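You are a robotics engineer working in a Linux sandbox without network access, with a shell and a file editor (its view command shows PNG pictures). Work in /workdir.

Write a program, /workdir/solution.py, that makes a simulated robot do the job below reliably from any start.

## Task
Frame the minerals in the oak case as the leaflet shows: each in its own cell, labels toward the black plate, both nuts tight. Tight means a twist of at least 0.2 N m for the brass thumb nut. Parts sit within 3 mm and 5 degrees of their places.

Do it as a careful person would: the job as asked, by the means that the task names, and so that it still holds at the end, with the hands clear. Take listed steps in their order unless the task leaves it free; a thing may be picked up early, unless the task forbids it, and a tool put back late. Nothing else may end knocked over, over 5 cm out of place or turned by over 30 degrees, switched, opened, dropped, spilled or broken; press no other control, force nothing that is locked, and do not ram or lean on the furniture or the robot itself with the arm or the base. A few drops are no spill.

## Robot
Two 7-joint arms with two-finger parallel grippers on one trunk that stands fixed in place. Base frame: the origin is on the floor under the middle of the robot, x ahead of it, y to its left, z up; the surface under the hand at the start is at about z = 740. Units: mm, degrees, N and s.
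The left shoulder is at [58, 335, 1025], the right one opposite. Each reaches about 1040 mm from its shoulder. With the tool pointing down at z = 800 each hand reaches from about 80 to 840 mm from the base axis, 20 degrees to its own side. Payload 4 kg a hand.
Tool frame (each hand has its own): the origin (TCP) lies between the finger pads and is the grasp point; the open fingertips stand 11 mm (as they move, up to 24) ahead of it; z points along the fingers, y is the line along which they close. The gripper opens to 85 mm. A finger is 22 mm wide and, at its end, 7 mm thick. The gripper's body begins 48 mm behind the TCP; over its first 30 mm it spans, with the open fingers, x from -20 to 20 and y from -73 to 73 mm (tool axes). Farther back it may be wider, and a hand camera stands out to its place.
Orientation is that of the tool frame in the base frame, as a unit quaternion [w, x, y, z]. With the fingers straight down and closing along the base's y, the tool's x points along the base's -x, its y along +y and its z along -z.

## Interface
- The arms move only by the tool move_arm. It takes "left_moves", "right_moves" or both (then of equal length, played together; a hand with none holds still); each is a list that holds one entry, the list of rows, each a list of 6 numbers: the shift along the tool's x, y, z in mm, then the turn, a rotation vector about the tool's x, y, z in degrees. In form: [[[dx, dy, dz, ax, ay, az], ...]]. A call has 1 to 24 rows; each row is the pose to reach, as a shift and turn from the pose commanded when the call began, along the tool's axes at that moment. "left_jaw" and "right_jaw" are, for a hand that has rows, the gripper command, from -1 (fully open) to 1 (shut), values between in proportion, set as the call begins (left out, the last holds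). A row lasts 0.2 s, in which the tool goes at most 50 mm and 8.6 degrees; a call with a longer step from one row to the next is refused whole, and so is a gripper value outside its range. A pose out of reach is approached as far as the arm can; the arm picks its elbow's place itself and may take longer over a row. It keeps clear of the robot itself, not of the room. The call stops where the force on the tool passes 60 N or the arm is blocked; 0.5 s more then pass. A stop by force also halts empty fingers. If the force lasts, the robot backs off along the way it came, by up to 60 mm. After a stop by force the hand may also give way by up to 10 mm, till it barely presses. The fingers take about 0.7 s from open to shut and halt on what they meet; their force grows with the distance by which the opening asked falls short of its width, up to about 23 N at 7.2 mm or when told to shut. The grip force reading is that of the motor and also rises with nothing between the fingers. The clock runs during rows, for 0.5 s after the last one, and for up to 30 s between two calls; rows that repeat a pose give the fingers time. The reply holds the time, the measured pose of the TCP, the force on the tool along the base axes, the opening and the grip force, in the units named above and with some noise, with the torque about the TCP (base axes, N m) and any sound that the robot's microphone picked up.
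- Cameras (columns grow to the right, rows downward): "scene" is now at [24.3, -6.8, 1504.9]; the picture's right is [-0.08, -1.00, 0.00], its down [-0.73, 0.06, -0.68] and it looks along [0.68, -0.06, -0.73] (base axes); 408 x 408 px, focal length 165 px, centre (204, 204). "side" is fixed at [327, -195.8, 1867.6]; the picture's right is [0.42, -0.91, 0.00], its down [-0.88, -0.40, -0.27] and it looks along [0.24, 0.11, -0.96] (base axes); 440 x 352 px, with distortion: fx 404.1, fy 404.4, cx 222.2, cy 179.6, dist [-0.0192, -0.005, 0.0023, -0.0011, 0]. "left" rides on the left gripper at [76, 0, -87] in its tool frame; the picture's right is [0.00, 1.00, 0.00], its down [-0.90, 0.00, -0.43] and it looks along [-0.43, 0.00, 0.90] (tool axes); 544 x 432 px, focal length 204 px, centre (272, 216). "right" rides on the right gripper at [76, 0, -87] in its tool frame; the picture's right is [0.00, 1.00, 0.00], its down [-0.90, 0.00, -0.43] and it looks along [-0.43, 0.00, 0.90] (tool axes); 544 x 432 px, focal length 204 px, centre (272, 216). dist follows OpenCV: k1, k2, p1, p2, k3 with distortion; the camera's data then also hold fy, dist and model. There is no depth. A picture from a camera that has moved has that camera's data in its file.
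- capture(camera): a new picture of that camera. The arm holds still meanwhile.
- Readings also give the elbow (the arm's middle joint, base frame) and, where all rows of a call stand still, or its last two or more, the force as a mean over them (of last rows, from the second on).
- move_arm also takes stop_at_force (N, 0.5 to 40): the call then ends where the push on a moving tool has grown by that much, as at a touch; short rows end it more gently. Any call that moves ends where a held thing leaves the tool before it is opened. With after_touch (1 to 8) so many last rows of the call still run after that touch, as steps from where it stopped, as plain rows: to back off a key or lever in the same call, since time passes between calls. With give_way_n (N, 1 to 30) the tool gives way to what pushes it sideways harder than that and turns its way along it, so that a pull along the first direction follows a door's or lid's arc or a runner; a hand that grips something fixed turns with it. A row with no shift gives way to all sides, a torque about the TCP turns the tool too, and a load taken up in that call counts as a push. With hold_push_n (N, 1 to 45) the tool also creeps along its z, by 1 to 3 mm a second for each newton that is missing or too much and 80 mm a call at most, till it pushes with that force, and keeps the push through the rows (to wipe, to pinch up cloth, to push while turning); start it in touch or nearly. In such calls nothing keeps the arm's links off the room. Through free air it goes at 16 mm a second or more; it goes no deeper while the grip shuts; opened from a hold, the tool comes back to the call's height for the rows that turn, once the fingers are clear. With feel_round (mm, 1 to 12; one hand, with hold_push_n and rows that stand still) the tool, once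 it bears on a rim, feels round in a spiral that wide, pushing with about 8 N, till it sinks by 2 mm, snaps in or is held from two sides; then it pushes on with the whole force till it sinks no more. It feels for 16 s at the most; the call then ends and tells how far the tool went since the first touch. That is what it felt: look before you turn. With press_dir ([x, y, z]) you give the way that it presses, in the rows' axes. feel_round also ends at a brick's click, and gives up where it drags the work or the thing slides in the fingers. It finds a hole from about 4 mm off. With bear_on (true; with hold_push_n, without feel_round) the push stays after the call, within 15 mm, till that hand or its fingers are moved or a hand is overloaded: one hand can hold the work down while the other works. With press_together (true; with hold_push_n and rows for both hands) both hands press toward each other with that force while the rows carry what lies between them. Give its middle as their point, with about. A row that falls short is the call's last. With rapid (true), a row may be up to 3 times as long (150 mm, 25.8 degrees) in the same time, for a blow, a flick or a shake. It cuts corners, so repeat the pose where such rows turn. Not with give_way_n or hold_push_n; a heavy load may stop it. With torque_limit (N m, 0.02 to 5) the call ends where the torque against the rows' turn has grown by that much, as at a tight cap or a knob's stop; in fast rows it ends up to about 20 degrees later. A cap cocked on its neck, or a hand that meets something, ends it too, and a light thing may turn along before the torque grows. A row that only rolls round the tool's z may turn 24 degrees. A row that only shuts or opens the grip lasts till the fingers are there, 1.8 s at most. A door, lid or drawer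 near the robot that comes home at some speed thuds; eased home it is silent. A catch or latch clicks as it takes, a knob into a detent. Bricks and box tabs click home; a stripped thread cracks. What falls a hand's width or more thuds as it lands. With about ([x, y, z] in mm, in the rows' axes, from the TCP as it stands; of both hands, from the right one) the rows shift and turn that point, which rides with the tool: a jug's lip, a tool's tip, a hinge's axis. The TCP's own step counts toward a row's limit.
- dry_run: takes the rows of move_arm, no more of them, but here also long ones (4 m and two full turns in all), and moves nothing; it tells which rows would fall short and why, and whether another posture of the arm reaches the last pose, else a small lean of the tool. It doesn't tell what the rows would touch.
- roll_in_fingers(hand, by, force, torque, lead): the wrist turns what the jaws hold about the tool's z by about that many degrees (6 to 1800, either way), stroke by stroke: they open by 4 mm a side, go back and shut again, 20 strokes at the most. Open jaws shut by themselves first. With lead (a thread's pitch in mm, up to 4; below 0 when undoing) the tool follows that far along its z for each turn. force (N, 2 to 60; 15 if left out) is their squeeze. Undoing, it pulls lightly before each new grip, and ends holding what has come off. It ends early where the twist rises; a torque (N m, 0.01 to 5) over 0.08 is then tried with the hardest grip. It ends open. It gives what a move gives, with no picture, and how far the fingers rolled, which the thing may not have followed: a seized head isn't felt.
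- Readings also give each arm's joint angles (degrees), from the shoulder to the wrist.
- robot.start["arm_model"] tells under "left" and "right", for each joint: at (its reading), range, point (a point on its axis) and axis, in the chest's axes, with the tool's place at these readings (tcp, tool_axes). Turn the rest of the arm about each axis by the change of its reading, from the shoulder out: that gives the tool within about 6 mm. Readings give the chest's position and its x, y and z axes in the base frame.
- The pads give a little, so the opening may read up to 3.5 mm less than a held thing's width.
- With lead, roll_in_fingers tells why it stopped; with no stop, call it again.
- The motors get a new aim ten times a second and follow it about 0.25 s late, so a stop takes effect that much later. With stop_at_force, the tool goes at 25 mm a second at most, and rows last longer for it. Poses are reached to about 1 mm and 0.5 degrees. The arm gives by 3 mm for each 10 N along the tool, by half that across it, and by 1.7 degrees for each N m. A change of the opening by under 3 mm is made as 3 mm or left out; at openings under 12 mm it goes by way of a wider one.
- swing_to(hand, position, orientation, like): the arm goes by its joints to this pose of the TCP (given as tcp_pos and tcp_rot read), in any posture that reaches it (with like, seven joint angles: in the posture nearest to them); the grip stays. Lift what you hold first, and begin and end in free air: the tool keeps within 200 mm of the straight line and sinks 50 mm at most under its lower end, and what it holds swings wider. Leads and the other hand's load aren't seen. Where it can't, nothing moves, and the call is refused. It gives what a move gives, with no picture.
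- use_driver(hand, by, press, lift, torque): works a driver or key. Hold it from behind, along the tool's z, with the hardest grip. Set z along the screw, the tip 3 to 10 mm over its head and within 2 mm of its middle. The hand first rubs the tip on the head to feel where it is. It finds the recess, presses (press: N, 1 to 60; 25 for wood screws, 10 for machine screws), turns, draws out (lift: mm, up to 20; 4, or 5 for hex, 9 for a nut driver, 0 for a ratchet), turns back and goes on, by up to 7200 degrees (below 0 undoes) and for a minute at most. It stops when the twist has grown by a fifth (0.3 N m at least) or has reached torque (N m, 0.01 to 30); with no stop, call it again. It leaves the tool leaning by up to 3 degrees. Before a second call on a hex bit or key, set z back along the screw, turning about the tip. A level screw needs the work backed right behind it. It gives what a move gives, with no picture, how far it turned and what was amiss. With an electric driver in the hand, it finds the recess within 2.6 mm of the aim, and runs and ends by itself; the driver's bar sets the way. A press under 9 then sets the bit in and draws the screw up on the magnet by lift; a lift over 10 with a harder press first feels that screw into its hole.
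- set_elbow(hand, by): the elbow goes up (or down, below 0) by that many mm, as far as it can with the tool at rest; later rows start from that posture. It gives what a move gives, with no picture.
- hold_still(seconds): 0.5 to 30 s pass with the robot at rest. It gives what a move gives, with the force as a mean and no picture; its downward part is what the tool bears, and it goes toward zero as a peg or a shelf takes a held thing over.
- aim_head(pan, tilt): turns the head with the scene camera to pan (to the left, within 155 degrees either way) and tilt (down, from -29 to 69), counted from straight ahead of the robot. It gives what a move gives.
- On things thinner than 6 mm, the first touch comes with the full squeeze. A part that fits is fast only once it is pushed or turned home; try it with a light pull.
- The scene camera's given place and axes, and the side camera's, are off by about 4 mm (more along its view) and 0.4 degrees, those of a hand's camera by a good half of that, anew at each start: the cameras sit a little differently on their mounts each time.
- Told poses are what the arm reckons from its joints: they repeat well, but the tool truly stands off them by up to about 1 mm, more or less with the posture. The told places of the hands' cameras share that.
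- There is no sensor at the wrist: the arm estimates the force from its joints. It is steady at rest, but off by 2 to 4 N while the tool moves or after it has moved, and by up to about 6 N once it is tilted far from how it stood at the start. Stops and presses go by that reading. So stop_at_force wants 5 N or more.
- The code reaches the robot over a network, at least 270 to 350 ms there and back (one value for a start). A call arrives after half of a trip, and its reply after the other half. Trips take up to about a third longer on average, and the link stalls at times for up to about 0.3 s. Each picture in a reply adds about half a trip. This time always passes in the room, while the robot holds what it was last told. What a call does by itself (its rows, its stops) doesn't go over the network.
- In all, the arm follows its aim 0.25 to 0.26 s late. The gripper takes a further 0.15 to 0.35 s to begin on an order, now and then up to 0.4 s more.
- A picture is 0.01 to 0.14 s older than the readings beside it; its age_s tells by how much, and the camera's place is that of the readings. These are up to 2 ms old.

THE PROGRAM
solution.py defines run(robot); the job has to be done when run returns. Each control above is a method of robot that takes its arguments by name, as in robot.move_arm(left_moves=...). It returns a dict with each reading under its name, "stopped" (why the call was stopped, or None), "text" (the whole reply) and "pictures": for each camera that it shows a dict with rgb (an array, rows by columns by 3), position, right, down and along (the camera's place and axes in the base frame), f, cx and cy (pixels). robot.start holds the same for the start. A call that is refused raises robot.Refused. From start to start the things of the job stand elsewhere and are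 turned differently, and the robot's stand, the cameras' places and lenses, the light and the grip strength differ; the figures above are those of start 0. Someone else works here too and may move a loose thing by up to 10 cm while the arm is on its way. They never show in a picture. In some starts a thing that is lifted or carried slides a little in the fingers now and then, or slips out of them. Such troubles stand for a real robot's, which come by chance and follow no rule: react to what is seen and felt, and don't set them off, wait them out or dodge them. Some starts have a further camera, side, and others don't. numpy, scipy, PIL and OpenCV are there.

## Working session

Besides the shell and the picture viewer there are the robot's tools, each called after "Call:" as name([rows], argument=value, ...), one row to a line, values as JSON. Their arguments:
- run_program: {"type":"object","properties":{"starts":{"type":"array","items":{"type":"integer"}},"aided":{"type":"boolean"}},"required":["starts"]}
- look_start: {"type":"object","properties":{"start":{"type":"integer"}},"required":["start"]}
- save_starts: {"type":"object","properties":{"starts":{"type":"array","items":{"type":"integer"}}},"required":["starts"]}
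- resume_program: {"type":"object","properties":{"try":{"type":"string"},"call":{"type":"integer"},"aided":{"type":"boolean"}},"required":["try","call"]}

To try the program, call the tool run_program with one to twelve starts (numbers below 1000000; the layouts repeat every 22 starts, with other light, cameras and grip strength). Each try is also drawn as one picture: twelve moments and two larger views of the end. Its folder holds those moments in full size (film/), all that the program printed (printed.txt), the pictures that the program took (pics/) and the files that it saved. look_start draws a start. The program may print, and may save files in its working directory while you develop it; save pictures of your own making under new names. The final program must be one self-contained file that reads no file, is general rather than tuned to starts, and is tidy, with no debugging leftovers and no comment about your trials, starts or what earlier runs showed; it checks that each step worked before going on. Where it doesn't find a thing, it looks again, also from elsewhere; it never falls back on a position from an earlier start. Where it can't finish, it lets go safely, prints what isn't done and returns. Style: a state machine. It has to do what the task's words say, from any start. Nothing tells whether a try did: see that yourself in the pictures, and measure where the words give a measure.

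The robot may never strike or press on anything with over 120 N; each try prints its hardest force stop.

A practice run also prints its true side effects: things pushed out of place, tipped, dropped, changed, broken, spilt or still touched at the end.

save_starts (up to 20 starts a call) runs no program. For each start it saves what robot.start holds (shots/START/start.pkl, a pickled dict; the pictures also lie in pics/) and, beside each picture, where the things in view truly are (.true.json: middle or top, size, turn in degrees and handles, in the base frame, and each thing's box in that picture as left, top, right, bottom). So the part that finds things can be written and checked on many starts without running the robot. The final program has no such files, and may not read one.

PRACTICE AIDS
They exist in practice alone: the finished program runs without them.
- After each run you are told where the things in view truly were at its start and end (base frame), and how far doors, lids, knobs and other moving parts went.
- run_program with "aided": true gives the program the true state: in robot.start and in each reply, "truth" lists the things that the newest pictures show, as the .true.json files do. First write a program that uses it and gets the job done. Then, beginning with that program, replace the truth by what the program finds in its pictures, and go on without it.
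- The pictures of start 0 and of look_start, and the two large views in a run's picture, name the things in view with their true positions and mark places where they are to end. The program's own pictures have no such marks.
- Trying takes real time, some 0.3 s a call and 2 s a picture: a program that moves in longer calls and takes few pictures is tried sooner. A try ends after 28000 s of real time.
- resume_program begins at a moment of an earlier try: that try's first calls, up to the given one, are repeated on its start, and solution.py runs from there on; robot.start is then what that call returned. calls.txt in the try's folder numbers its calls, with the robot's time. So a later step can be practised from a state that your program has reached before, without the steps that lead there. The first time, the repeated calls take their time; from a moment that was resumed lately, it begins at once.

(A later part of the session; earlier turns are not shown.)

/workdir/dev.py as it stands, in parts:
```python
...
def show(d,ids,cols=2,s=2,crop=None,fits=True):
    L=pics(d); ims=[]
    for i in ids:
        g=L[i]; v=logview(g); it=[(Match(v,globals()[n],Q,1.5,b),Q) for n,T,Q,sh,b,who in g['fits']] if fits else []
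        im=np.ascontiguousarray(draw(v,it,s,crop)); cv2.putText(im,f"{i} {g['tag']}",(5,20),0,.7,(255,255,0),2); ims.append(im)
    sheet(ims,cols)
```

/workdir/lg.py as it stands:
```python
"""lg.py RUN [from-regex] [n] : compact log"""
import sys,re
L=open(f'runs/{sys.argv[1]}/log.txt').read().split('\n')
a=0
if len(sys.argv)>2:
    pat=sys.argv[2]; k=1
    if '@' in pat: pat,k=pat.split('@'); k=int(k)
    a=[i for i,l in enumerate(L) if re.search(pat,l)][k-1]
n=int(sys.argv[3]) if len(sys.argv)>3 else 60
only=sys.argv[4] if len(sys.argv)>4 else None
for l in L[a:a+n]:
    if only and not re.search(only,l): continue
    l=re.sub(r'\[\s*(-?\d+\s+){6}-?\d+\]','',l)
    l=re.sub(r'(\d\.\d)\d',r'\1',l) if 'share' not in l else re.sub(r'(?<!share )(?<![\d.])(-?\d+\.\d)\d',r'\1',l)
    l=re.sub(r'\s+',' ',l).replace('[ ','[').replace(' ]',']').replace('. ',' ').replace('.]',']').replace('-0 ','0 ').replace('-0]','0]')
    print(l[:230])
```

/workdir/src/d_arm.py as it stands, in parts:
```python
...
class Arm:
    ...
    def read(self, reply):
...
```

Call:
run_program(starts=[268,283,277,271,266,264,272,274,284,273,270,281], aided=true)

```text
start 268: the program ran to its end; ended at 1659 s after 539 calls; force stops 0; side effects: none; picture: runs/046_start268/film.png
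truly, at the start (base frame, mm): oak specimen case middle [546.0, -133.0, 784.0], turned -91.0 degrees; long divider middle [671.0, -135.0, 760.0], turned -91.0 degrees; short divider middle [729.0, 24.0, 760.0], turned -91.0 degrees; short divider middle [726.0, -136.0, 760.0], turned -91.0 degrees; short divider middle [723.0, -296.0, 760.0], turned -91.0 degrees; amethyst specimen middle [576.0, 267.0, 767.0], turned -88.0 degrees; pyrite specimen middle [485.0, 93.0, 766.0], turned -95.0 degrees; malachite specimen middle [662.0, 178.0, 766.0], turned -89.0 degrees; rose quartz specimen middle [488.0, 269.0, 767.0], turned -86.0 degrees; jasper specimen middle [573.0, 91.0, 766.0], turned -93.0 degrees; lapis specimen middle [661.0, 90.0, 766.0], turned -87.0 degrees; calcite specimen middle [486.0, 181.0, 767.0], turned -96.0 degrees; obsidian specimen middle [574.0, 179.0, 767.0], turned -90.0 degrees; glazed oak front middle [600.0, -479.0, 756.0], turned -1.0 degrees; brass thumb nut middle [507.0, -348.0, 756.0], turned -91.0 degrees; brass thumb nut middle [582.0, -349.0, 756.0], turned -91.0 degrees
truly, at the end (base frame, mm): oak specimen case middle [531.0, -132.0, 784.0], turned -92.0 degrees; long divider middle [531.0, -132.0, 766.0], turned -92.0 degrees; short divider middle [533.0, -70.0, 766.0], turned -2.0 degrees; short divider middle [531.0, -132.0, 766.0], turned -2.0 degrees; short divider middle [529.0, -194.0, 766.0], turned -2.0 degrees; amethyst specimen middle [566.0, -40.0, 773.0], turned -92.0 degrees; pyrite specimen middle [564.0, -102.0, 772.0], turned -92.0 degrees; malachite specimen middle [561.0, -164.0, 772.0], turned -92.0 degrees; rose quartz specimen middle [559.0, -226.0, 773.0], turned -92.0 degrees; jasper specimen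 middle [504.0, -39.0, 772.0], turned -92.0 degrees; lapis specimen middle [501.0, -100.0, 772.0], turned -92.0 degrees; calcite specimen middle [499.0, -162.0, 773.0], turned -92.0 degrees; obsidian specimen middle [497.0, -224.0, 773.0], turned -92.0 degrees; glazed oak front middle [530.0, -131.0, 802.0], turned 88.0 degrees; brass thumb nut middle [536.0, 4.0, 816.0], turned -111.0 degrees; brass thumb nut middle [526.0, -268.0, 816.0], turned -111.0 degrees
The short divider slipped out of the fingers.
The case is filled and closed, and both nuts are tight.
VERDICT OK
calls 538, pictures 129, 2834 s real, tries [1, 2, 1, 2, 1, 1, 1, 1, 1, 1, 1, 1, 1, 1, 1] surveys 3

start 283: the program ran to its end; ended at 1587 s after 489 calls; force stops 0; side effects: none; picture: runs/046_start283/film.png
truly, at the start (base frame, mm): oak specimen case middle [579.0, -140.0, 784.0], turned -90.0 degrees; long divider middle [704.0, -140.0, 760.0], turned -90.0 degrees; short divider middle [758.0, 20.0, 760.0], turned -90.0 degrees; short divider middle [759.0, -140.0, 760.0], turned -90.0 degrees; short divider middle [759.0, -300.0, 760.0], turned -90.0 degrees; amethyst specimen middle [600.0, 261.0, 767.0], turned -87.0 degrees; pyrite specimen middle [513.0, 85.0, 766.0], turned -94.0 degrees; malachite specimen middle [689.0, 173.0, 766.0], turned -88.0 degrees; rose quartz specimen middle [512.0, 261.0, 767.0], turned -85.0 degrees; jasper specimen middle [601.0, 85.0, 766.0], turned -92.0 degrees; lapis specimen middle [689.0, 85.0, 766.0], turned -86.0 degrees; calcite specimen middle [513.0, 173.0, 767.0], turned -95.0 degrees; obsidian specimen middle [601.0, 173.0, 767.0], turned -89.0 degrees; glazed oak front middle [640.0, -485.0, 756.0], turned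 0.0 degrees; brass thumb nut middle [544.0, -355.0, 756.0], turned -90.0 degrees; brass thumb nut middle [619.0, -355.0, 756.0], turned -90.0 degrees
truly, at the end (base frame, mm): oak specimen case middle [578.0, -140.0, 784.0], turned -90.0 degrees; long divider middle [579.0, -141.0, 766.0], turned -90.0 degrees; short divider middle [578.0, -78.0, 766.0], turned 0.0 degrees; short divider middle [579.0, -141.0, 766.0], turned -180.0 degrees; short divider middle [579.0, -202.0, 766.0], turned -180.0 degrees; amethyst specimen middle [610.0, -48.0, 773.0], turned -90.0 degrees; pyrite specimen middle [610.0, -110.0, 772.0], turned -90.0 degrees; malachite specimen middle [609.0, -172.0, 772.0], turned -90.0 degrees; rose quartz specimen middle [609.0, -234.0, 773.0], turned -91.0 degrees; jasper specimen middle [548.0, -48.0, 772.0], turned -90.0 degrees; lapis specimen middle [548.0, -110.0, 772.0], turned -90.0 degrees; calcite specimen middle [548.0, -171.0, 773.0], turned -90.0 degrees; obsidian specimen middle [547.0, -234.0, 773.0], turned -90.0 degrees; glazed oak front middle [578.0, -140.0, 802.0], turned 90.0 degrees; brass thumb nut middle [578.0, -4.0, 816.0], turned -99.0 degrees; brass thumb nut middle [579.0, -276.0, 816.0], turned -99.0 degrees
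The case is filled and closed, and both nuts are tight.
VERDICT OK
calls 488, pictures 120, 2848 s real, tries [1, 1, 1, 1, 1, 1, 1, 1, 1, 1, 2, 1, 1, 1, 1] surveys 2

start 277: the program ran to its end; ended at 316 s after 120 calls; force stops 0; side effects: none; picture: runs/046_start277/film.png
truly, at the start (base frame, mm): oak specimen case middle [593.0, -171.0, 784.0], turned -95.0 degrees; long divider middle [717.0, -182.0, 760.0], turned -95.0 degrees; short divider middle [785.0, -27.0, 760.0], turned -95.0 degrees; short divider middle [772.0, -186.0, 760.0], turned -95.0 degrees; short divider middle [759.0, -346.0, 760.0], turned -95.0 degrees; amethyst specimen middle [649.0, 226.0, 767.0], turned -92.0 degrees; pyrite specimen middle [547.0, 58.0, 766.0], turned -99.0 degrees; malachite specimen middle [729.0, 131.0, 766.0], turned -93.0 degrees; rose quartz specimen middle [561.0, 234.0, 767.0], turned -90.0 degrees; jasper specimen middle [634.0, 51.0, 766.0], turned -97.0 degrees; lapis specimen middle [722.0, 44.0, 766.0], turned -91.0 degrees; calcite specimen middle [554.0, 146.0, 767.0], turned -100.0 degrees; obsidian specimen middle [642.0, 139.0, 767.0], turned -94.0 degrees; glazed oak front middle [624.0, -520.0, 756.0], turned -5.0 degrees; brass thumb nut middle [540.0, -383.0, 756.0], turned -95.0 degrees; brass thumb nut middle [615.0, -389.0, 756.0], turned -95.0 degrees
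truly, at the end (base frame, mm): oak specimen case middle [593.0, -171.0, 784.0], turned -95.0 degrees; long divider middle [593.0, -171.0, 766.0], turned -95.0 degrees; short divider middle [785.0, -27.0, 760.0], turned -95.0 degrees; short divider middle [772.0, -186.0, 760.0], turned -95.0 degrees; short divider middle [723.0, -423.0, 760.0], turned 174.0 degrees; amethyst specimen middle [649.0, 226.0, 767.0], turned -92.0 degrees; pyrite specimen middle [547.0, 58.0, 766.0], turned -99.0 degrees; malachite specimen middle [729.0, 131.0, 766.0], turned -93.0 degrees; rose quartz specimen middle [561.0, 234.0, 767.0], turned -90.0 degrees; jasper specimen middle [634.0, 51.0, 766.0], turned -97.0 degrees; lapis specimen middle [722.0, 44.0, 766.0], turned -91.0 degrees; calcite specimen middle [554.0, 146.0, 767.0], turned -100.0 degrees; obsidian specimen middle [642.0, 139.0, 767.0], turned -94.0 degrees; glazed oak front middle [624.0, -520.0, 756.0], turned -5.0 degrees; brass thumb nut middle [540.0, -383.0, 756.0], turned -95.0 degrees; brass thumb nut middle [615.0, -389.0, 756.0], turned -95.0 degrees
guides[0] + 2), apply(self.held, kind.marks), kind.aim)
    ~~~~~~~~~~~~~~~^^^^^^^^^^^^^^^^^^^^^^^^^^^^^^^^^^^^^^^^^^^^^^^^^^^^^^^^^^^^^^^^^^^^^^^^^^^^
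  File "solution.py", line 723, in settle
    self.play([way + lift + shake] * 2 + [way + lift] * 2 + [way] * 4)
    ~~~~~~~~~^^^^^^^^^^^^^^^^^^^^^^^^^^^^^^^^^^^^^^^^^^^^^^^^^^^^^^^^^
  File "solution.py", line 2173, in play
    _play(a,rows,opening,**o)
    ~~~~~^^^^^^^^^^^^^^^^^^^^
  File "solution.py", line 693, in play
    self.read(self.robot.move_arm(**options))
              ~~~~~~~~~~~~~~~~~~~^^^^^^^^^^^
  File "solution.py", line 2077, in g
    try: rep=f(**kw)
             ~^^^^^^
           ~~~~~~~~~~~~^^
Refused: row 1 steps farther than a row can; nothing moved

Stopped: row 1 steps farther than a row can; nothing moved
Not done: short divider, short divider, short divider, amethyst, pyrite, malachite, rose quartz, jasper, lapis, calcite, obsidian, glazed front, thumb nut, thumb nut
VERDICT BAD short divider 190mm -90deg, short divider 180mm -90deg, short divider 190mm -90deg, amethyst 308mm 3deg
calls 118, pictures 35, 595 s real, tries [1, 1, 0, 0, 0, 0, 0, 0, 0, 0, 0, 0, 0, 0, 0] surveys 1

start 271: the program ran to its end; ended at 1482 s after 487 calls; force stops 0; side effects: none; picture: runs/046_start271/film.png
truly, at the start (base frame, mm): oak specimen case middle [556.0, -62.0, 784.0], turned -86.0 degrees; long divider middle [681.0, -53.0, 760.0], turned -86.0 degrees; short divider middle [724.0, 110.0, 760.0], turned -86.0 degrees; short divider middle [736.0, -49.0, 760.0], turned -86.0 degrees; short divider middle [748.0, -209.0, 760.0], turned -86.0 degrees; amethyst specimen middle [550.0, 339.0, 767.0], turned -83.0 degrees; pyrite specimen middle [475.0, 158.0, 766.0], turned -90.0 degrees; malachite specimen middle [644.0, 258.0, 766.0], turned -84.0 degrees; rose quartz specimen middle [462.0, 333.0, 767.0], turned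 -81.0 degrees; jasper specimen middle [563.0, 164.0, 766.0], turned -88.0 degrees; lapis specimen middle [651.0, 170.0, 766.0], turned -82.0 degrees; calcite specimen middle [469.0, 245.0, 767.0], turned -91.0 degrees; obsidian specimen middle [557.0, 252.0, 767.0], turned -85.0 degrees; glazed oak front middle [641.0, -402.0, 756.0], turned 4.0 degrees; brass thumb nut middle [537.0, -279.0, 756.0], turned -86.0 degrees; brass thumb nut middle [612.0, -274.0, 756.0], turned -86.0 degrees
truly, at the end (base frame, mm): oak specimen case middle [556.0, -62.0, 784.0], turned -86.0 degrees; long divider middle [556.0, -62.0, 766.0], turned -86.0 degrees; short divider middle [552.0, 0.0, 766.0], turned 4.0 degrees; short divider middle [556.0, -62.0, 766.0], turned 4.0 degrees; short divider middle [560.0, -124.0, 766.0], turned -176.0 degrees; amethyst specimen middle [581.0, 33.0, 773.0], turned -86.0 degrees; pyrite specimen middle [585.0, -29.0, 772.0], turned -86.0 degrees; malachite specimen middle [590.0, -91.0, 772.0], turned -86.0 degrees; rose quartz specimen middle [595.0, -153.0, 773.0], turned -86.0 degrees; jasper specimen middle [520.0, 28.0, 772.0], turned -85.0 degrees; lapis specimen middle [523.0, -33.0, 772.0], turned -86.0 degrees; calcite specimen middle [528.0, -95.0, 773.0], turned -86.0 degrees; obsidian specimen middle [533.0, -157.0, 773.0], turned -86.0 degrees; glazed oak front middle [556.0, -61.0, 802.0], turned 94.0 degrees; brass thumb nut middle [547.0, 74.0, 816.0], turned -101.0 degrees; brass thumb nut middle [566.0, -198.0, 816.0], turned -101.0 degrees
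The case is filled and closed, and both nuts are tight.
VERDICT OK
calls 486, pictures 120, 2592 s real, tries [1, 1, 1, 1, 1, 1, 1, 1, 1, 1, 1, 2, 1, 1, 1] surveys 2

start 266: the program ran to its end; ended at 1452 s after 467 calls; force stops 0; side effects: none; picture: runs/046_start266/film.png
truly, at the start (base frame, mm): oak specimen case middle [641.0, 111.0, 784.0], turned -81.0 degrees; long divider middle [764.0, 131.0, 760.0], turned -81.0 degrees; short divider middle [793.0, 297.0, 760.0], turned -81.0 degrees; short divider middle [818.0, 139.0, 760.0], turned -81.0 degrees; short divider middle [843.0, -19.0, 760.0], turned -81.0 degrees; amethyst specimen middle [601.0, 511.0, 767.0], turned -78.0 degrees; pyrite specimen middle [541.0, 323.0, 766.0], turned -85.0 degrees; malachite specimen middle [701.0, 438.0, 766.0], turned -79.0 degrees; rose quartz specimen middle [514.0, 497.0, 767.0], turned -76.0 degrees; jasper specimen middle [628.0, 337.0, 766.0], turned -83.0 degrees; lapis specimen middle [715.0, 351.0, 766.0], turned -77.0 degrees; calcite specimen middle [527.0, 410.0, 767.0], turned -86.0 degrees; obsidian specimen middle [614.0, 424.0, 767.0], turned -80.0 degrees; glazed oak front middle [754.0, -220.0, 756.0], turned 9.0 degrees; brass thumb nut middle [640.0, -107.0, 756.0], turned -81.0 degrees; brass thumb nut middle [714.0, -95.0, 756.0], turned -81.0 degrees
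truly, at the end (base frame, mm): oak specimen case middle [641.0, 111.0, 784.0], turned -81.0 degrees; long divider middle [641.0, 111.0, 766.0], turned -81.0 degrees; short divider middle [632.0, 173.0, 766.0], turned 9.0 degrees; short divider middle [641.0, 111.0, 766.0], turned 9.0 degrees; short divider middle [651.0, 50.0, 766.0], turned 9.0 degrees; amethyst specimen middle [658.0, 208.0, 773.0], turned -81.0 degrees; pyrite specimen middle [667.0, 147.0, 772.0], turned -80.0 degrees; malachite specimen middle [677.0, 85.0, 772.0], turned -81.0 degrees; rose quartz specimen middle [687.0, 24.0, 773.0], turned -81.0 degrees; jasper specimen middle [597.0, 198.0, 772.0], turned -81.0 degrees; lapis specimen middle [606.0, 137.0, 772.0], turned -81.0 degrees; calcite specimen middle [616.0, 76.0, 773.0], turned -81.0 degrees; obsidian specimen middle [625.0, 15.0, 773.0], turned -81.0 degrees; glazed oak front middle [641.0, 112.0, 802.0], turned 99.0 degrees; brass thumb nut middle [620.0, 246.0, 816.0], turned -84.0 degrees; brass thumb nut middle [662.0, -23.0, 816.0], turned -85.0 degrees
The case is filled and closed, and both nuts are tight.
VERDICT OK
calls 466, pictures 112, 2582 s real, tries [1, 1, 1, 1, 1, 1, 1, 1, 1, 1, 1, 1, 1, 2, 1] surveys 1

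start 264: the program ran to its end; ended at 1506 s after 496 calls; force stops 0; side effects: none; picture: runs/046_start264/film.png
truly, at the start (base frame, mm): oak specimen case middle [563.0, -104.0, 784.0], turned -89.0 degrees; long divider middle [688.0, -102.0, 760.0], turned -89.0 degrees; short divider middle [741.0, 58.0, 760.0], turned -89.0 degrees; short divider middle [743.0, -102.0, 760.0], turned -89.0 degrees; short divider middle [746.0, -262.0, 760.0], turned -89.0 degrees; amethyst specimen middle [580.0, 297.0, 767.0], turned -86.0 degrees; pyrite specimen middle [495.0, 120.0, 766.0], turned -93.0 degrees; malachite specimen middle [670.0, 210.0, 766.0], turned -87.0 degrees; rose quartz specimen middle [492.0, 296.0, 767.0], turned -84.0 degrees; jasper specimen middle [583.0, 121.0, 766.0], turned -91.0 degrees; lapis specimen middle [671.0, 122.0, 766.0], turned -85.0 degrees; calcite specimen middle [494.0, 208.0, 767.0], turned -94.0 degrees; obsidian specimen middle [582.0, 209.0, 767.0], turned -88.0 degrees; glazed oak front middle [629.0, -448.0, 756.0], turned 1.0 degrees; brass thumb nut middle [532.0, -320.0, 756.0], turned -89.0 degrees; brass thumb nut middle [607.0, -319.0, 756.0], turned -89.0 degrees
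truly, at the end (base frame, mm): oak specimen case middle [563.0, -105.0, 784.0], turned -89.0 degrees; long divider middle [563.0, -105.0, 766.0], turned -89.0 degrees; short divider middle [562.0, -43.0, 766.0], turned 1.0 degrees; short divider middle [563.0, -105.0, 766.0], turned -179.0 degrees; short divider middle [564.0, -167.0, 766.0], turned -179.0 degrees; amethyst specimen middle [594.0, -11.0, 773.0], turned -89.0 degrees; pyrite specimen middle [595.0, -74.0, 772.0], turned -89.0 degrees; malachite specimen middle [595.0, -136.0, 772.0], turned -89.0 degrees; rose quartz specimen middle [595.0, -198.0, 773.0], turned -89.0 degrees; jasper specimen middle [531.0, -13.0, 772.0], turned -89.0 degrees; lapis specimen middle [532.0, -75.0, 772.0], turned -89.0 degrees; calcite specimen middle [533.0, -137.0, 773.0], turned -89.0 degrees; obsidian specimen middle [534.0, -199.0, 773.0], turned -90.0 degrees; glazed oak front middle [562.0, -105.0, 802.0], turned 91.0 degrees; brass thumb nut middle [561.0, 31.0, 816.0], turned -103.0 degrees; brass thumb nut middle [565.0, -241.0, 816.0], turned -101.0 degrees
The case is filled and closed, and both nuts are tight.
VERDICT OK
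calls 495, pictures 118, 2654 s real, tries [1, 1, 1, 1, 1, 1, 1, 2, 1, 1, 1, 1, 1, 1, 1] surveys 1

start 272: the program ran to its end; ended at 1786 s after 599 calls; force stops 0; side effects: none; picture: runs/046_start272/film.png
truly, at the start (base frame, mm): oak specimen case middle [603.0, -32.0, 784.0], turned -103.0 degrees; long divider middle [725.0, -60.0, 760.0], turned -103.0 degrees; short divider middle [815.0, 83.0, 760.0], turned -103.0 degrees; short divider middle [778.0, -73.0, 760.0], turned -103.0 degrees; short divider middle [742.0, -228.0, 760.0], turned -103.0 degrees; amethyst specimen middle [717.0, 354.0, 767.0], turned -100.0 degrees; pyrite specimen middle [591.0, 202.0, 766.0], turned -107.0 degrees; malachite specimen middle [782.0, 248.0, 766.0], turned -101.0 degrees; rose quartz specimen middle [631.0, 374.0, 767.0], turned -98.0 degrees; jasper specimen middle [677.0, 182.0, 766.0], turned -105.0 degrees; lapis specimen middle [762.0, 162.0, 766.0], turned -99.0 degrees; calcite specimen middle [611.0, 288.0, 767.0], turned -108.0 degrees; obsidian specimen middle [697.0, 268.0, 767.0], turned -102.0 degrees; glazed oak front middle [583.0, -381.0, 756.0], turned -13.0 degrees; brass thumb nut middle [520.0, -233.0, 756.0], turned -103.0 degrees; brass thumb nut middle [593.0, -250.0, 756.0], turned -103.0 degrees
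truly, at the end (base frame, mm): oak specimen case middle [603.0, -32.0, 784.0], turned -103.0 degrees; long divider middle [603.0, -32.0, 766.0], turned -103.0 degrees; short divider middle [617.0, 29.0, 766.0], turned 167.0 degrees; short divider middle [603.0, -32.0, 766.0], turned 167.0 degrees; short divider middle [589.0, -92.0, 766.0], turned 167.0 degrees; amethyst specimen middle [655.0, 51.0, 773.0], turned -103.0 degrees; pyrite specimen middle [641.0, -9.0, 772.0], turned -103.0 degrees; malachite specimen middle [625.0, -69.0, 772.0], turned -103.0 degrees; rose quartz specimen middle [613.0, -130.0, 773.0], turned -103.0 degrees; jasper specimen middle [594.0, 65.0, 772.0], turned -103.0 degrees; lapis specimen middle [580.0, 5.0, 772.0], turned -103.0 degrees; calcite specimen middle [566.0, -55.0, 773.0], turned -103.0 degrees; obsidian specimen middle [552.0, -116.0, 773.0], turned -103.0 degrees; glazed oak front middle [603.0, -31.0, 802.0], turned 77.0 degrees; brass thumb nut middle [634.0, 101.0, 816.0], turned -127.0 degrees; brass thumb nut middle [572.0, -164.0, 816.0], turned -134.0 degrees
The glazed front slipped out of the fingers.
The glazed front slipped out of the fingers.
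The case is filled and closed, and both nuts are tight.
VERDICT OK
calls 598, pictures 147, 2989 s real, tries [1, 1, 1, 1, 1, 1, 2, 1, 2, 1, 1, 1, 3, 2, 1] surveys 4

start 274: the program ran to its end; ended at 1585 s after 540 calls; force stops 0; side effects: none; picture: runs/046_start274/film.png
truly, at the start (base frame, mm): oak specimen case middle [580.0, 38.0, 784.0], turned -83.0 degrees; long divider middle [704.0, 54.0, 760.0], turned -83.0 degrees; short divider middle [738.0, 220.0, 760.0], turned -83.0 degrees; short divider middle [758.0, 61.0, 760.0], turned -83.0 degrees; short divider middle [779.0, -98.0, 760.0], turned -83.0 degrees; amethyst specimen middle [551.0, 439.0, 767.0], turned -80.0 degrees; pyrite specimen middle [487.0, 253.0, 766.0], turned -87.0 degrees; malachite specimen middle [650.0, 363.0, 766.0], turned -81.0 degrees; rose quartz specimen middle [464.0, 427.0, 767.0], turned -78.0 degrees; jasper specimen middle [574.0, 264.0, 766.0], turned -85.0 degrees; lapis specimen middle [661.0, 275.0, 766.0], turned -79.0 degrees; calcite specimen middle [475.0, 340.0, 767.0], turned -88.0 degrees; obsidian specimen middle [563.0, 351.0, 767.0], turned -82.0 degrees; glazed oak front middle [684.0, -297.0, 756.0], turned 7.0 degrees; brass thumb nut middle [573.0, -180.0, 756.0], turned -83.0 degrees; brass thumb nut middle [647.0, -170.0, 756.0], turned -83.0 degrees
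truly, at the end (base frame, mm): oak specimen case middle [581.0, 38.0, 784.0], turned -83.0 degrees; long divider middle [580.0, 38.0, 766.0], turned -83.0 degrees; short divider middle [572.0, 100.0, 766.0], turned 8.0 degrees; short divider middle [580.0, 38.0, 766.0], turned 8.0 degrees; short divider middle [588.0, -23.0, 766.0], turned -173.0 degrees; amethyst specimen middle [600.0, 134.0, 773.0], turned -82.0 degrees; pyrite specimen middle [609.0, 73.0, 772.0], turned -82.0 degrees; malachite specimen middle [616.0, 12.0, 772.0], turned -83.0 degrees; rose quartz specimen middle [625.0, -50.0, 773.0], turned -82.0 degrees; jasper specimen middle [539.0, 126.0, 772.0], turned -82.0 degrees; lapis specimen middle [547.0, 66.0, 772.0], turned -82.0 degrees; calcite specimen middle [554.0, 3.0, 773.0], turned -82.0 degrees; obsidian specimen middle [563.0, -58.0, 773.0], turned -82.0 degrees; glazed oak front middle [581.0, 39.0, 802.0], turned 98.0 degrees; brass thumb nut middle [563.0, 173.0, 816.0], turned -87.0 degrees; brass thumb nut middle [598.0, -97.0, 816.0], turned -85.0 degrees
The malachite slipped out of the fingers.
The case is filled and closed, and both nuts are tight.
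VERDICT OK
calls 539, pictures 134, 2828 s real, tries [1, 1, 2, 1, 2, 1, 2, 1, 1, 1, 1, 1, 1, 1, 1] surveys 3

start 284: the program ran to its end; ended at 1511 s after 509 calls; force stops 0; side effects: none; picture: runs/046_start284/film.png
truly, at the start (base frame, mm): oak specimen case middle [565.0, 28.0, 784.0], turned -84.0 degrees; long divider middle [689.0, 40.0, 760.0], turned -84.0 degrees; short divider middle [728.0, 204.0, 760.0], turned -84.0 degrees; short divider middle [744.0, 45.0, 760.0], turned -84.0 degrees; short divider middle [760.0, -114.0, 760.0], turned -84.0 degrees; amethyst specimen middle [549.0, 429.0, 767.0], turned -81.0 degrees; pyrite specimen middle [478.0, 245.0, 766.0], turned -88.0 degrees; malachite specimen middle [645.0, 350.0, 766.0], turned -82.0 degrees; rose quartz specimen middle [461.0, 421.0, 767.0], turned -79.0 degrees; jasper specimen middle [566.0, 254.0, 766.0], turned -86.0 degrees; lapis specimen middle [654.0, 262.0, 766.0], turned -80.0 degrees; calcite specimen middle [470.0, 333.0, 767.0], turned -89.0 degrees; obsidian specimen middle [557.0, 341.0, 767.0], turned -83.0 degrees; glazed oak front middle [658.0, -310.0, 756.0], turned 6.0 degrees; brass thumb nut middle [551.0, -190.0, 756.0], turned -84.0 degrees; brass thumb nut middle [626.0, -182.0, 756.0], turned -84.0 degrees
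truly, at the end (base frame, mm): oak specimen case middle [564.0, 27.0, 784.0], turned -85.0 degrees; long divider middle [564.0, 28.0, 766.0], turned -85.0 degrees; short divider middle [559.0, 89.0, 766.0], turned 5.0 degrees; short divider middle [564.0, 27.0, 766.0], turned 5.0 degrees; short divider middle [570.0, -34.0, 766.0], turned -175.0 degrees; amethyst specimen middle [588.0, 122.0, 773.0], turned -84.0 degrees; pyrite specimen middle [593.0, 61.0, 772.0], turned -85.0 degrees; malachite specimen middle [598.0, -1.0, 772.0], turned -85.0 degrees; rose quartz specimen middle [603.0, -63.0, 773.0], turned -85.0 degrees; jasper specimen middle [526.0, 117.0, 772.0], turned -84.0 degrees; lapis specimen middle [532.0, 55.0, 772.0], turned -84.0 degrees; calcite specimen middle [537.0, -6.0, 773.0], turned -84.0 degrees; obsidian specimen middle [542.0, -68.0, 773.0], turned -84.0 degrees; glazed oak front middle [564.0, 28.0, 802.0], turned 95.0 degrees; brass thumb nut middle [552.0, 163.0, 816.0], turned -94.0 degrees; brass thumb nut middle [576.0, -108.0, 816.0], turned -95.0 degrees
The case is filled and closed, and both nuts are tight.
VERDICT OK
calls 508, pictures 120, 2618 s real, tries [1, 1, 1, 1, 1, 1, 1, 2, 1, 1, 1, 1, 1, 1, 1] surveys 2

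start 273: the program ran to its end; ended at 1767 s after 591 calls; force stops 0; side effects: none; picture: runs/046_start273/film.png
truly, at the start (base frame, mm): oak specimen case middle [606.0, -47.0, 784.0], turned -92.0 degrees; long divider middle [731.0, -51.0, 760.0], turned -92.0 degrees; short divider middle [790.0, 107.0, 760.0], turned -92.0 degrees; short divider middle [786.0, -53.0, 760.0], turned -92.0 degrees; short divider middle [781.0, -213.0, 760.0], turned -92.0 degrees; amethyst specimen middle [641.0, 353.0, 767.0], turned -89.0 degrees; pyrite specimen middle [547.0, 179.0, 766.0], turned -96.0 degrees; malachite specimen middle [726.0, 262.0, 766.0], turned -90.0 degrees; rose quartz specimen middle [553.0, 355.0, 767.0], turned -87.0 degrees; jasper specimen middle [635.0, 177.0, 766.0], turned -94.0 degrees; lapis specimen middle [723.0, 174.0, 766.0], turned -88.0 degrees; calcite specimen middle [550.0, 267.0, 767.0], turned -97.0 degrees; obsidian specimen middle [638.0, 265.0, 767.0], turned -91.0 degrees; glazed oak front middle [655.0, -394.0, 756.0], turned -2.0 degrees; brass thumb nut middle [564.0, -261.0, 756.0], turned -92.0 degrees; brass thumb nut middle [639.0, -264.0, 756.0], turned -92.0 degrees
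truly, at the end (base frame, mm): oak specimen case middle [605.0, -48.0, 784.0], turned -92.0 degrees; long divider middle [605.0, -48.0, 766.0], turned -92.0 degrees; short divider middle [606.0, 14.0, 766.0], turned -2.0 degrees; short divider middle [605.0, -48.0, 766.0], turned 178.0 degrees; short divider middle [603.0, -110.0, 766.0], turned 178.0 degrees; amethyst specimen middle [639.0, 44.0, 773.0], turned -91.0 degrees; pyrite specimen middle [637.0, -18.0, 772.0], turned -91.0 degrees; malachite specimen middle [635.0, -80.0, 772.0], turned -92.0 degrees; rose quartz specimen middle [633.0, -141.0, 773.0], turned -92.0 degrees; jasper specimen middle [577.0, 46.0, 772.0], turned -91.0 degrees; lapis specimen middle [575.0, -16.0, 772.0], turned -92.0 degrees; calcite specimen middle [573.0, -79.0, 773.0], turned -92.0 degrees; obsidian specimen middle [571.0, -140.0, 773.0], turned -91.0 degrees; glazed oak front middle [605.0, -48.0, 802.0], turned 88.0 degrees; brass thumb nut middle [609.0, 88.0, 816.0], turned -104.0 degrees; brass thumb nut middle [600.0, -184.0, 816.0], turned -106.0 degrees
The pyrite slipped out of the fingers.
The glazed front slipped out of the fingers.
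The case is filled and closed, and both nuts are tight.
VERDICT OK
calls 590, pictures 150, 3031 s real, tries [1, 2, 1, 1, 1, 3, 1, 1, 2, 1, 1, 1, 2, 1, 1] surveys 4

start 270: the program ran to its end; ended at 1452 s after 469 calls; force stops 0; side effects: none; picture: runs/046_start270/film.png
truly, at the start (base frame, mm): oak specimen case middle [575.0, -107.0, 784.0], turned -92.0 degrees; long divider middle [700.0, -112.0, 760.0], turned -92.0 degrees; short divider middle [761.0, 46.0, 760.0], turned -92.0 degrees; short divider middle [755.0, -113.0, 760.0], turned -92.0 degrees; short divider middle [749.0, -273.0, 760.0], turned -92.0 degrees; amethyst specimen middle [613.0, 293.0, 767.0], turned -89.0 degrees; pyrite specimen middle [519.0, 120.0, 766.0], turned -96.0 degrees; malachite specimen middle [698.0, 202.0, 766.0], turned -90.0 degrees; rose quartz specimen middle [525.0, 296.0, 767.0], turned -87.0 degrees; jasper specimen middle [606.0, 117.0, 766.0], turned -94.0 degrees; lapis specimen middle [694.0, 114.0, 766.0], turned -88.0 degrees; calcite specimen middle [522.0, 208.0, 767.0], turned -97.0 degrees; obsidian specimen middle [610.0, 205.0, 767.0], turned -91.0 degrees; glazed oak front middle [623.0, -454.0, 756.0], turned -2.0 degrees; brass thumb nut middle [533.0, -321.0, 756.0], turned -92.0 degrees; brass thumb nut middle [608.0, -323.0, 756.0], turned -92.0 degrees
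truly, at the end (base frame, mm): oak specimen case middle [575.0, -106.0, 784.0], turned -92.0 degrees; long divider middle [576.0, -106.0, 766.0], turned -92.0 degrees; short divider middle [578.0, -45.0, 766.0], turned -2.0 degrees; short divider middle [576.0, -106.0, 766.0], turned 178.0 degrees; short divider middle [574.0, -168.0, 766.0], turned 178.0 degrees; amethyst specimen middle [611.0, -15.0, 773.0], turned -91.0 degrees; pyrite specimen middle [608.0, -77.0, 772.0], turned -92.0 degrees; malachite specimen middle [605.0, -139.0, 772.0], turned -92.0 degrees; rose quartz specimen middle [603.0, -200.0, 773.0], turned -93.0 degrees; jasper specimen middle [548.0, -12.0, 772.0], turned -92.0 degrees; lapis specimen middle [546.0, -74.0, 772.0], turned -92.0 degrees; calcite specimen middle [543.0, -136.0, 773.0], turned -92.0 degrees; obsidian specimen middle [540.0, -198.0, 773.0], turned -92.0 degrees; glazed oak front middle [575.0, -106.0, 802.0], turned 88.0 degrees; brass thumb nut middle [581.0, 30.0, 816.0], turned -112.0 degrees; brass thumb nut middle [570.0, -242.0, 816.0], turned -108.0 degrees
The case is filled and closed, and both nuts are tight.
VERDICT OK
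calls 468, pictures 112, 2519 s real, tries [1, 1, 1, 1, 1, 1, 1, 2, 1, 1, 1, 1, 1, 1, 1] surveys 1

start 281: the program ran to its end; ended at 1521 s after 503 calls; force stops 0; side effects: none; picture: runs/046_start281/film.png
truly, at the start (base frame, mm): oak specimen case middle [587.0, -118.0, 784.0], turned -91.0 degrees; long divider middle [712.0, -122.0, 760.0], turned -91.0 degrees; short divider middle [771.0, 37.0, 760.0], turned -91.0 degrees; short divider middle [767.0, -123.0, 760.0], turned -91.0 degrees; short divider middle [763.0, -283.0, 760.0], turned -91.0 degrees; amethyst specimen middle [621.0, 282.0, 767.0], turned -88.0 degrees; pyrite specimen middle [528.0, 108.0, 766.0], turned -95.0 degrees; malachite specimen middle [706.0, 192.0, 766.0], turned -89.0 degrees; rose quartz specimen middle [533.0, 284.0, 767.0], turned -86.0 degrees; jasper specimen middle [616.0, 106.0, 766.0], turned -93.0 degrees; lapis specimen middle [704.0, 104.0, 766.0], turned -87.0 degrees; calcite specimen middle [530.0, 196.0, 767.0], turned -96.0 degrees; obsidian specimen middle [618.0, 194.0, 767.0], turned -90.0 degrees; glazed oak front middle [638.0, -465.0, 756.0], turned -1.0 degrees; brass thumb nut middle [547.0, -333.0, 756.0], turned -91.0 degrees; brass thumb nut middle [622.0, -334.0, 756.0], turned -91.0 degrees
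truly, at the end (base frame, mm): oak specimen case middle [588.0, -118.0, 784.0], turned -92.0 degrees; long divider middle [588.0, -118.0, 766.0], turned -92.0 degrees; short divider middle [589.0, -56.0, 766.0], turned -2.0 degrees; short divider middle [588.0, -119.0, 766.0], turned 179.0 degrees; short divider middle [586.0, -180.0, 766.0], turned 178.0 degrees; amethyst specimen middle [621.0, -26.0, 773.0], turned -91.0 degrees; pyrite specimen middle [620.0, -88.0, 772.0], turned -92.0 degrees; malachite specimen middle [618.0, -150.0, 772.0], turned -91.0 degrees; rose quartz specimen middle [617.0, -211.0, 773.0], turned -92.0 degrees; jasper specimen middle [560.0, -25.0, 772.0], turned -92.0 degrees; lapis specimen middle [558.0, -87.0, 772.0], turned -91.0 degrees; calcite specimen middle [556.0, -148.0, 773.0], turned -92.0 degrees; obsidian specimen middle [554.0, -210.0, 773.0], turned -91.0 degrees; glazed oak front middle [587.0, -118.0, 802.0], turned 88.0 degrees; brass thumb nut middle [591.0, 18.0, 816.0], turned -108.0 degrees; brass thumb nut middle [584.0, -254.0, 816.0], turned -107.0 degrees
The case is filled and closed, and both nuts are tight.
VERDICT OK
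calls 502, pictures 123, 2654 s real, tries [1, 1, 1, 1, 2, 1, 1, 2, 1, 1, 1, 1, 1, 1, 1] surveys 2
```

```bash
cd /workdir; python lg.py 046_start277 'PLAN short' 45
```

```text
 PLAN short divider right aside FIT w 4/18 cost 8.6 tip [0 -17 8.1] pitch 25 tilt 0 lean 25>25 to [0 -62 6 0 0 -90] yaw pick 85 put -5 slack 24 342
approach short divider [454s]
 #69 swing<approach r 217.0 [748.6 -371.1 903.2] [18.6 -19.9 83.6] F [0.6 0.2 1.9] w 11.9 0.0 
 #70 jaws<approach r 219.2 [748.3 -371.2 904.1] [18.6 -20.3 83.6] F [-0.4 0.6 2.3] w 18.0 0.1 
 pic27 best SHORT_DIVIDER share 1.00 n 108 d [0.1 -0.3 0 0 0 0.0] at [758.3 -345.5 748.6 175.1]
 #72 approach r 221.6 [756.7 -372.9 818.8] [18.4 -20.3 83.8] F [-0.6 0 0.3] w 18.0 0.1 
 pic28 approach SHORT_DIVIDER share 1.00 n 97 d [-0.0 0 0 0 0 0.0] at [758.4 -345.5 748.6 175.2]
grasp short divider [462s]
 #74 take_hold<grasp r 224.7 [756.3 -374 779.9] [18.4 -20.3 83.8] F [-2.2 -0.9 1.8] w 18.0 0.0 
 #75 jaws<take_hold<grasp r 227.1 [756.5 -372.7 780.3] [18.4 -20.3 83.8] F [-2.1 -0.8 1.6] w 4.1 29.8 
lift short divider [468s]
 #76 lift r 228.8 [756.6 -373.3 795.7] [18.4 -20.3 83.8] F [-1 -1 -0.5] w 4.1 29.4 
 #77 lift r 230.4 [726.6 -370.5 800.1] [18.4 -20.4 83.8] F [0 -0.3 1.4] w 4.1 29.2 
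carry short divider [473s]
 #78 carry r 232.2 [726.9 -370.8 863.9] [18.2 -20.3 83.7] F [-0.4 0.4 0.3] w 4.1 28.9 
 #79 carry r 233.5 [725.9 -370.6 913.5] [18.4 -20.3 83.8] F [-0.9 0.3 -1.1] w 4.1 28.8 
 #80 go<carry r 235.6 [671.4 -324.4 916.3] [12 -23.3 54.1] F [1.2 -1.8 -0.3] w 4.1 29.1 
 #81 go<carry r 237.6 [617.1 -277.5 919.3] [5.6 -24.7 24.6] F [2.3 -1.1 -0.9] w 4.1 29.2 
 #82 go<carry r 239.6 [561.5 -230.8 921.1] [-1 -24.8 -4.7] F [1.8 -1.3 1.3] w 4.1 29.1 
 #83 keep_elbow_up<go<carry r 241.7 [561.6 -231 921.4] [-1 -25 -4.9] F [1.3 0.6 1.3] w 4.1 28.4 
 #84 carry r 243.6 [560.2 -230.7 870.4] [-1 -24.8 -4.9] F [0.5 0.1 1.8] w 4.1 29.1 
align short divider [491s]
 pic29 see_part SHORT_DIVIDER share 0.98 n 60 d [0 -0.9 -1.1 -3.5 0.0 0.3] inhand [0 -1.1 -1.7 -3.5 0.0 0.3] seat [-0.6 -1.0 83.5 -3.7 0.0 0.3] TRUE tilt 3 foot 72 yaw 0
 pic29 refit_case CASE share 0.99 n 475 d [0.1 -0.0 0.1 0 0 0] at [592.5 -171.2 748.8 -4.8]
 #86 align r 246.9 [560.6 -230.5 832.1] [-1.2 -28.9 -5.2] F [2.8 -0.7 4.6] w 4.1 29.1 
 pic30 see_part SHORT_DIVIDER share 0.90 n 60 d [0.0 -2.2 -2.6 -8.2 0 0.0] inhand [0.0 -3.5 -4.2 -11.7 -0.0 0.3] seat [-0.5 -1.0 44.2 -8.0 0.2 -0.0] TRUE tilt 8 foot 23 yaw -0
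 pic30 refit_case CASE share 1.00 n 380 d [-0.1 0.1 0.2 0 0 -0.0] at [592.3 -171.1 748.9 -4.8]
insert short divider [497s]
 #88 settle<insert r 250.0 [556.1 -230.8 825] [-1.6 -36.8 -5.1] F [4.3 -1 3.3] w 4.1 29.6 
 #89 settle<insert r 252.4 [556.6 -229.9 826] [-1.5 -36.6 -4.8] F [2.4 0.2 3.9] w 4.1 29.0 
 #90 settle<insert r 254.8 [557.1 -230.1 825.7] [-1.9 -36.8 -5.2] F [3.7 0.3 1.9] w 4.1 29.7 
 #91 settle<insert r 257.3 [556.7 -230.3 826] [-1.6 -36.7 -4.7] F [1.6 0.5 0.9] w 4.1 28.8 
 #92 settle<insert r 259.7 [556.7 -229.8 825.8] [-1.5 -36.8 -5] F [2.1 0.9 1.4] w 4.1 28.9 
 #93 wiggle<work_in<insert r 265.4 [556.6 -230 823.6] [-1.9 -36.9 -5.4] F [-0.2 -0.4 7.3] w 4.1 29.0 
 pic31 see_part SHORT_DIVIDER share 0.47 n 60 d [-0.1 -1.3 -1.7 -5.2 0 0.0] inhand [-0.0 -5.2 -5.6 -16.9 -0.0 0.4] seat [-0.4 -1.6 37.5 -5.2 0.0 -0.2] TRUE tilt 19 foot -1 yaw 0
 #95 work_in<insert r 267.3 [556.5 -230 823.7] [-1.8 -37 -5.4] F [1.5 0.1 1.1] w 4.1 28.6 stopped in row 2 (right hand): TOUCH 
 pic32 see_part SHORT_DIVIDER share 0.38 n 60 d [0.1 -0.3 -0.5 -1.5 0 -0.0] inhand [0.0 -5.7 -6.0 -18.5 -0.0 0.3] seat [-0.1 -2.0 37.1 -6.6 0.0 -0.2] TRUE tilt 19 foot -1 yaw 0
draw_out short divider [531s]
 #97 draw_out r 270.0 [555.6 -229.9 827.2] [-2.1 -43.7 -5.3] F [2.6 -0.1 -0.7] w 4.1 29.2 
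 #98 draw_out r 271.3 [555.7 -230.3 832.5] [-1.9 -43.7 -4.7] F [2.4 -1.2 -0.8] w 4.1 29.6 
 PLAN short divider right aside FIT w 4/18 cost 8.6 tip [0 -17 8.1] pitch 25 tilt 0 lean 25>25 to [0 -62 6 0 0 -90] yaw pick 85 put -5 slack 24 342
carry short divider [537s]
 #99 carry r 272.5 [555.5 -230.3 859.6] [-1.6 -43.2 -4.7] F [1.4 -0.5 -0.7] w 4.1 29.3 
 #100 carry r 273.7 [555.6 -230.4 910.9] [-1.8 -43.1 -4.8] F [2.1 -0.3 -0.2] w 4.1 29.0 
 #101 go<carry r 275.2 [554.5 -229.5 918] [-1.9 -43.7 -5.1] F [2.2 0.1 -0.6] w 4.1 29.1 
```

```bash
cd /workdir && python story.py $(ls runs | grep ^046) | grep -v "FIT> OK$" | cut -c1-260
```

```text
== 046_start264


== 046_start266


== 046_start268
<short r FIT> LEFT recover survey <short r FIT> survey OK

== 046_start270


== 046_start271

== 046_start272
<jaspe l FIT> draw_out 


== 046_start273
<pyrit l FIT> LEFT recover survey <pyrit l FIT> draw_out 

== 046_start274

== 046_start277
<short r FIT> draw_out <short r FIT> !! REFUSED move_arm row 1 steps farther tha 
== 046_start281


== 046_start283

== 046_start284
```

```bash
cd /workdir && python lg.py 046_start277 '#101 ' 40; python -c "
exec(open('dev.py').read())
show('runs/046_start277',[28,29,30,31,33],cols=5,s=3,crop=(212,60,332,330))"
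```

```text
 #101 go<carry r 275.2 [554.5 -229.5 918] [-1.9 -43.7 -5.1] F [2.2 0.1 -0.6] w 4.1 29.1 
 #102 carry r 277.0 [555.7 -229.4 866.8] [-1.9 -43.7 -5.1] F [2.8 1.6 2.3] w 4.1 28.7 
align short divider [543s]
 pic33 see_part SHORT_DIVIDER share 0.43 n 60 d [-0.3 0.8 1.2 3.6 -0.0 0.2] inhand [-0.2 -4.5 -5.1 -14.8 0.0 0.6] seat [-1.2 1.1 85.7 3.7 0.0 0.2] TRUE tilt 13 foot 53 yaw -0
 pic33 refit_case CASE share 0.97 n 410 d [-0.1 0.1 0.3 0 0 -0.0] at [592.2 -171.0 749.0 -4.8]
 #104 align r 280.4 [554.4 -230.7 829.9] [-1.8 -39.6 -5.3] F [-2.8 1 6.3] w 4.1 28.7 
 pic34 see_part SHORT_DIVIDER share 0.78 n 60 d [0.3 -2.3 -2.7 -8.4 0.0 -0.1] inhand [0.1 -7.4 -7.1 -23.3 -0.0 0.5] seat [0.5 -4.1 43.7 -8.8 0.1 0.1] TRUE tilt 9 foot 21 yaw -0
 pic34 refit_case CASE share 0.93 n 380 d [0.2 0.0 0.3 0 0 0.0] at [592.5 -171.0 749.0 -4.8]
insert short divider [550s]
 REFUSED move_arm row 1 steps farther than a row can; nothing moved {}
Traceback (most recent call last):
 File "solution.py", line 2146, in traced
 try: r=f(self)
 ~^^^^^^
 File "solution.py", line 1677, in insert
 self.arm.settle(self.over_seat(kind.guides[0] + 2), apply(self.held, kind.marks), kind.aim)
 ~~~~~~~~~~~~~~~^^^^^^^^^^^^^^^^^^^^^^^^^^^^^^^^^^^^^^^^^^^^^^^^^^^^^^^^^^^^^^^^^^^^^^^^^^^^
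 File "solution.py", line 723, in settle
 self.play([way + lift + shake] * 2 + [way + lift] * 2 + [way] * 4)
 ~~~~~~~~~^^^^^^^^^^^^^^^^^^^^^^^^^^^^^^^^^^^^^^^^^^^^^^^^^^^^^^^^^
 File "solution.py", line 2173, in play
 _play(a,rows,opening,**o)
 ~~~~~^^^^^^^^^^^^^^^^^^^^
 File "solution.py", line 693, in play
 self.read(self.robot.move_arm(**options))
 ~~~~~~~~~~~~~~~~~~~^^^^^^^^^^^
 File "solution.py", line 2077, in g
 try: rep=f(**kw)
 ~^^^^^^
Refused: row 1 steps farther than a row can; nothing moved

withdraw short divider [551s]
carry short divider [552s]
 #106 carry r 284.2 [556.2 -231.3 871.5] [-1.6 -39.8 -5.1] F [2.5 -0.1 -0.5] w 4.1 28.8 
 #107 carry r 285.6 [555.6 -229.9 922.3] [-1.8 -39.8 -5.1] F [1.7 0 0.1] w 4.1 29.1 
```

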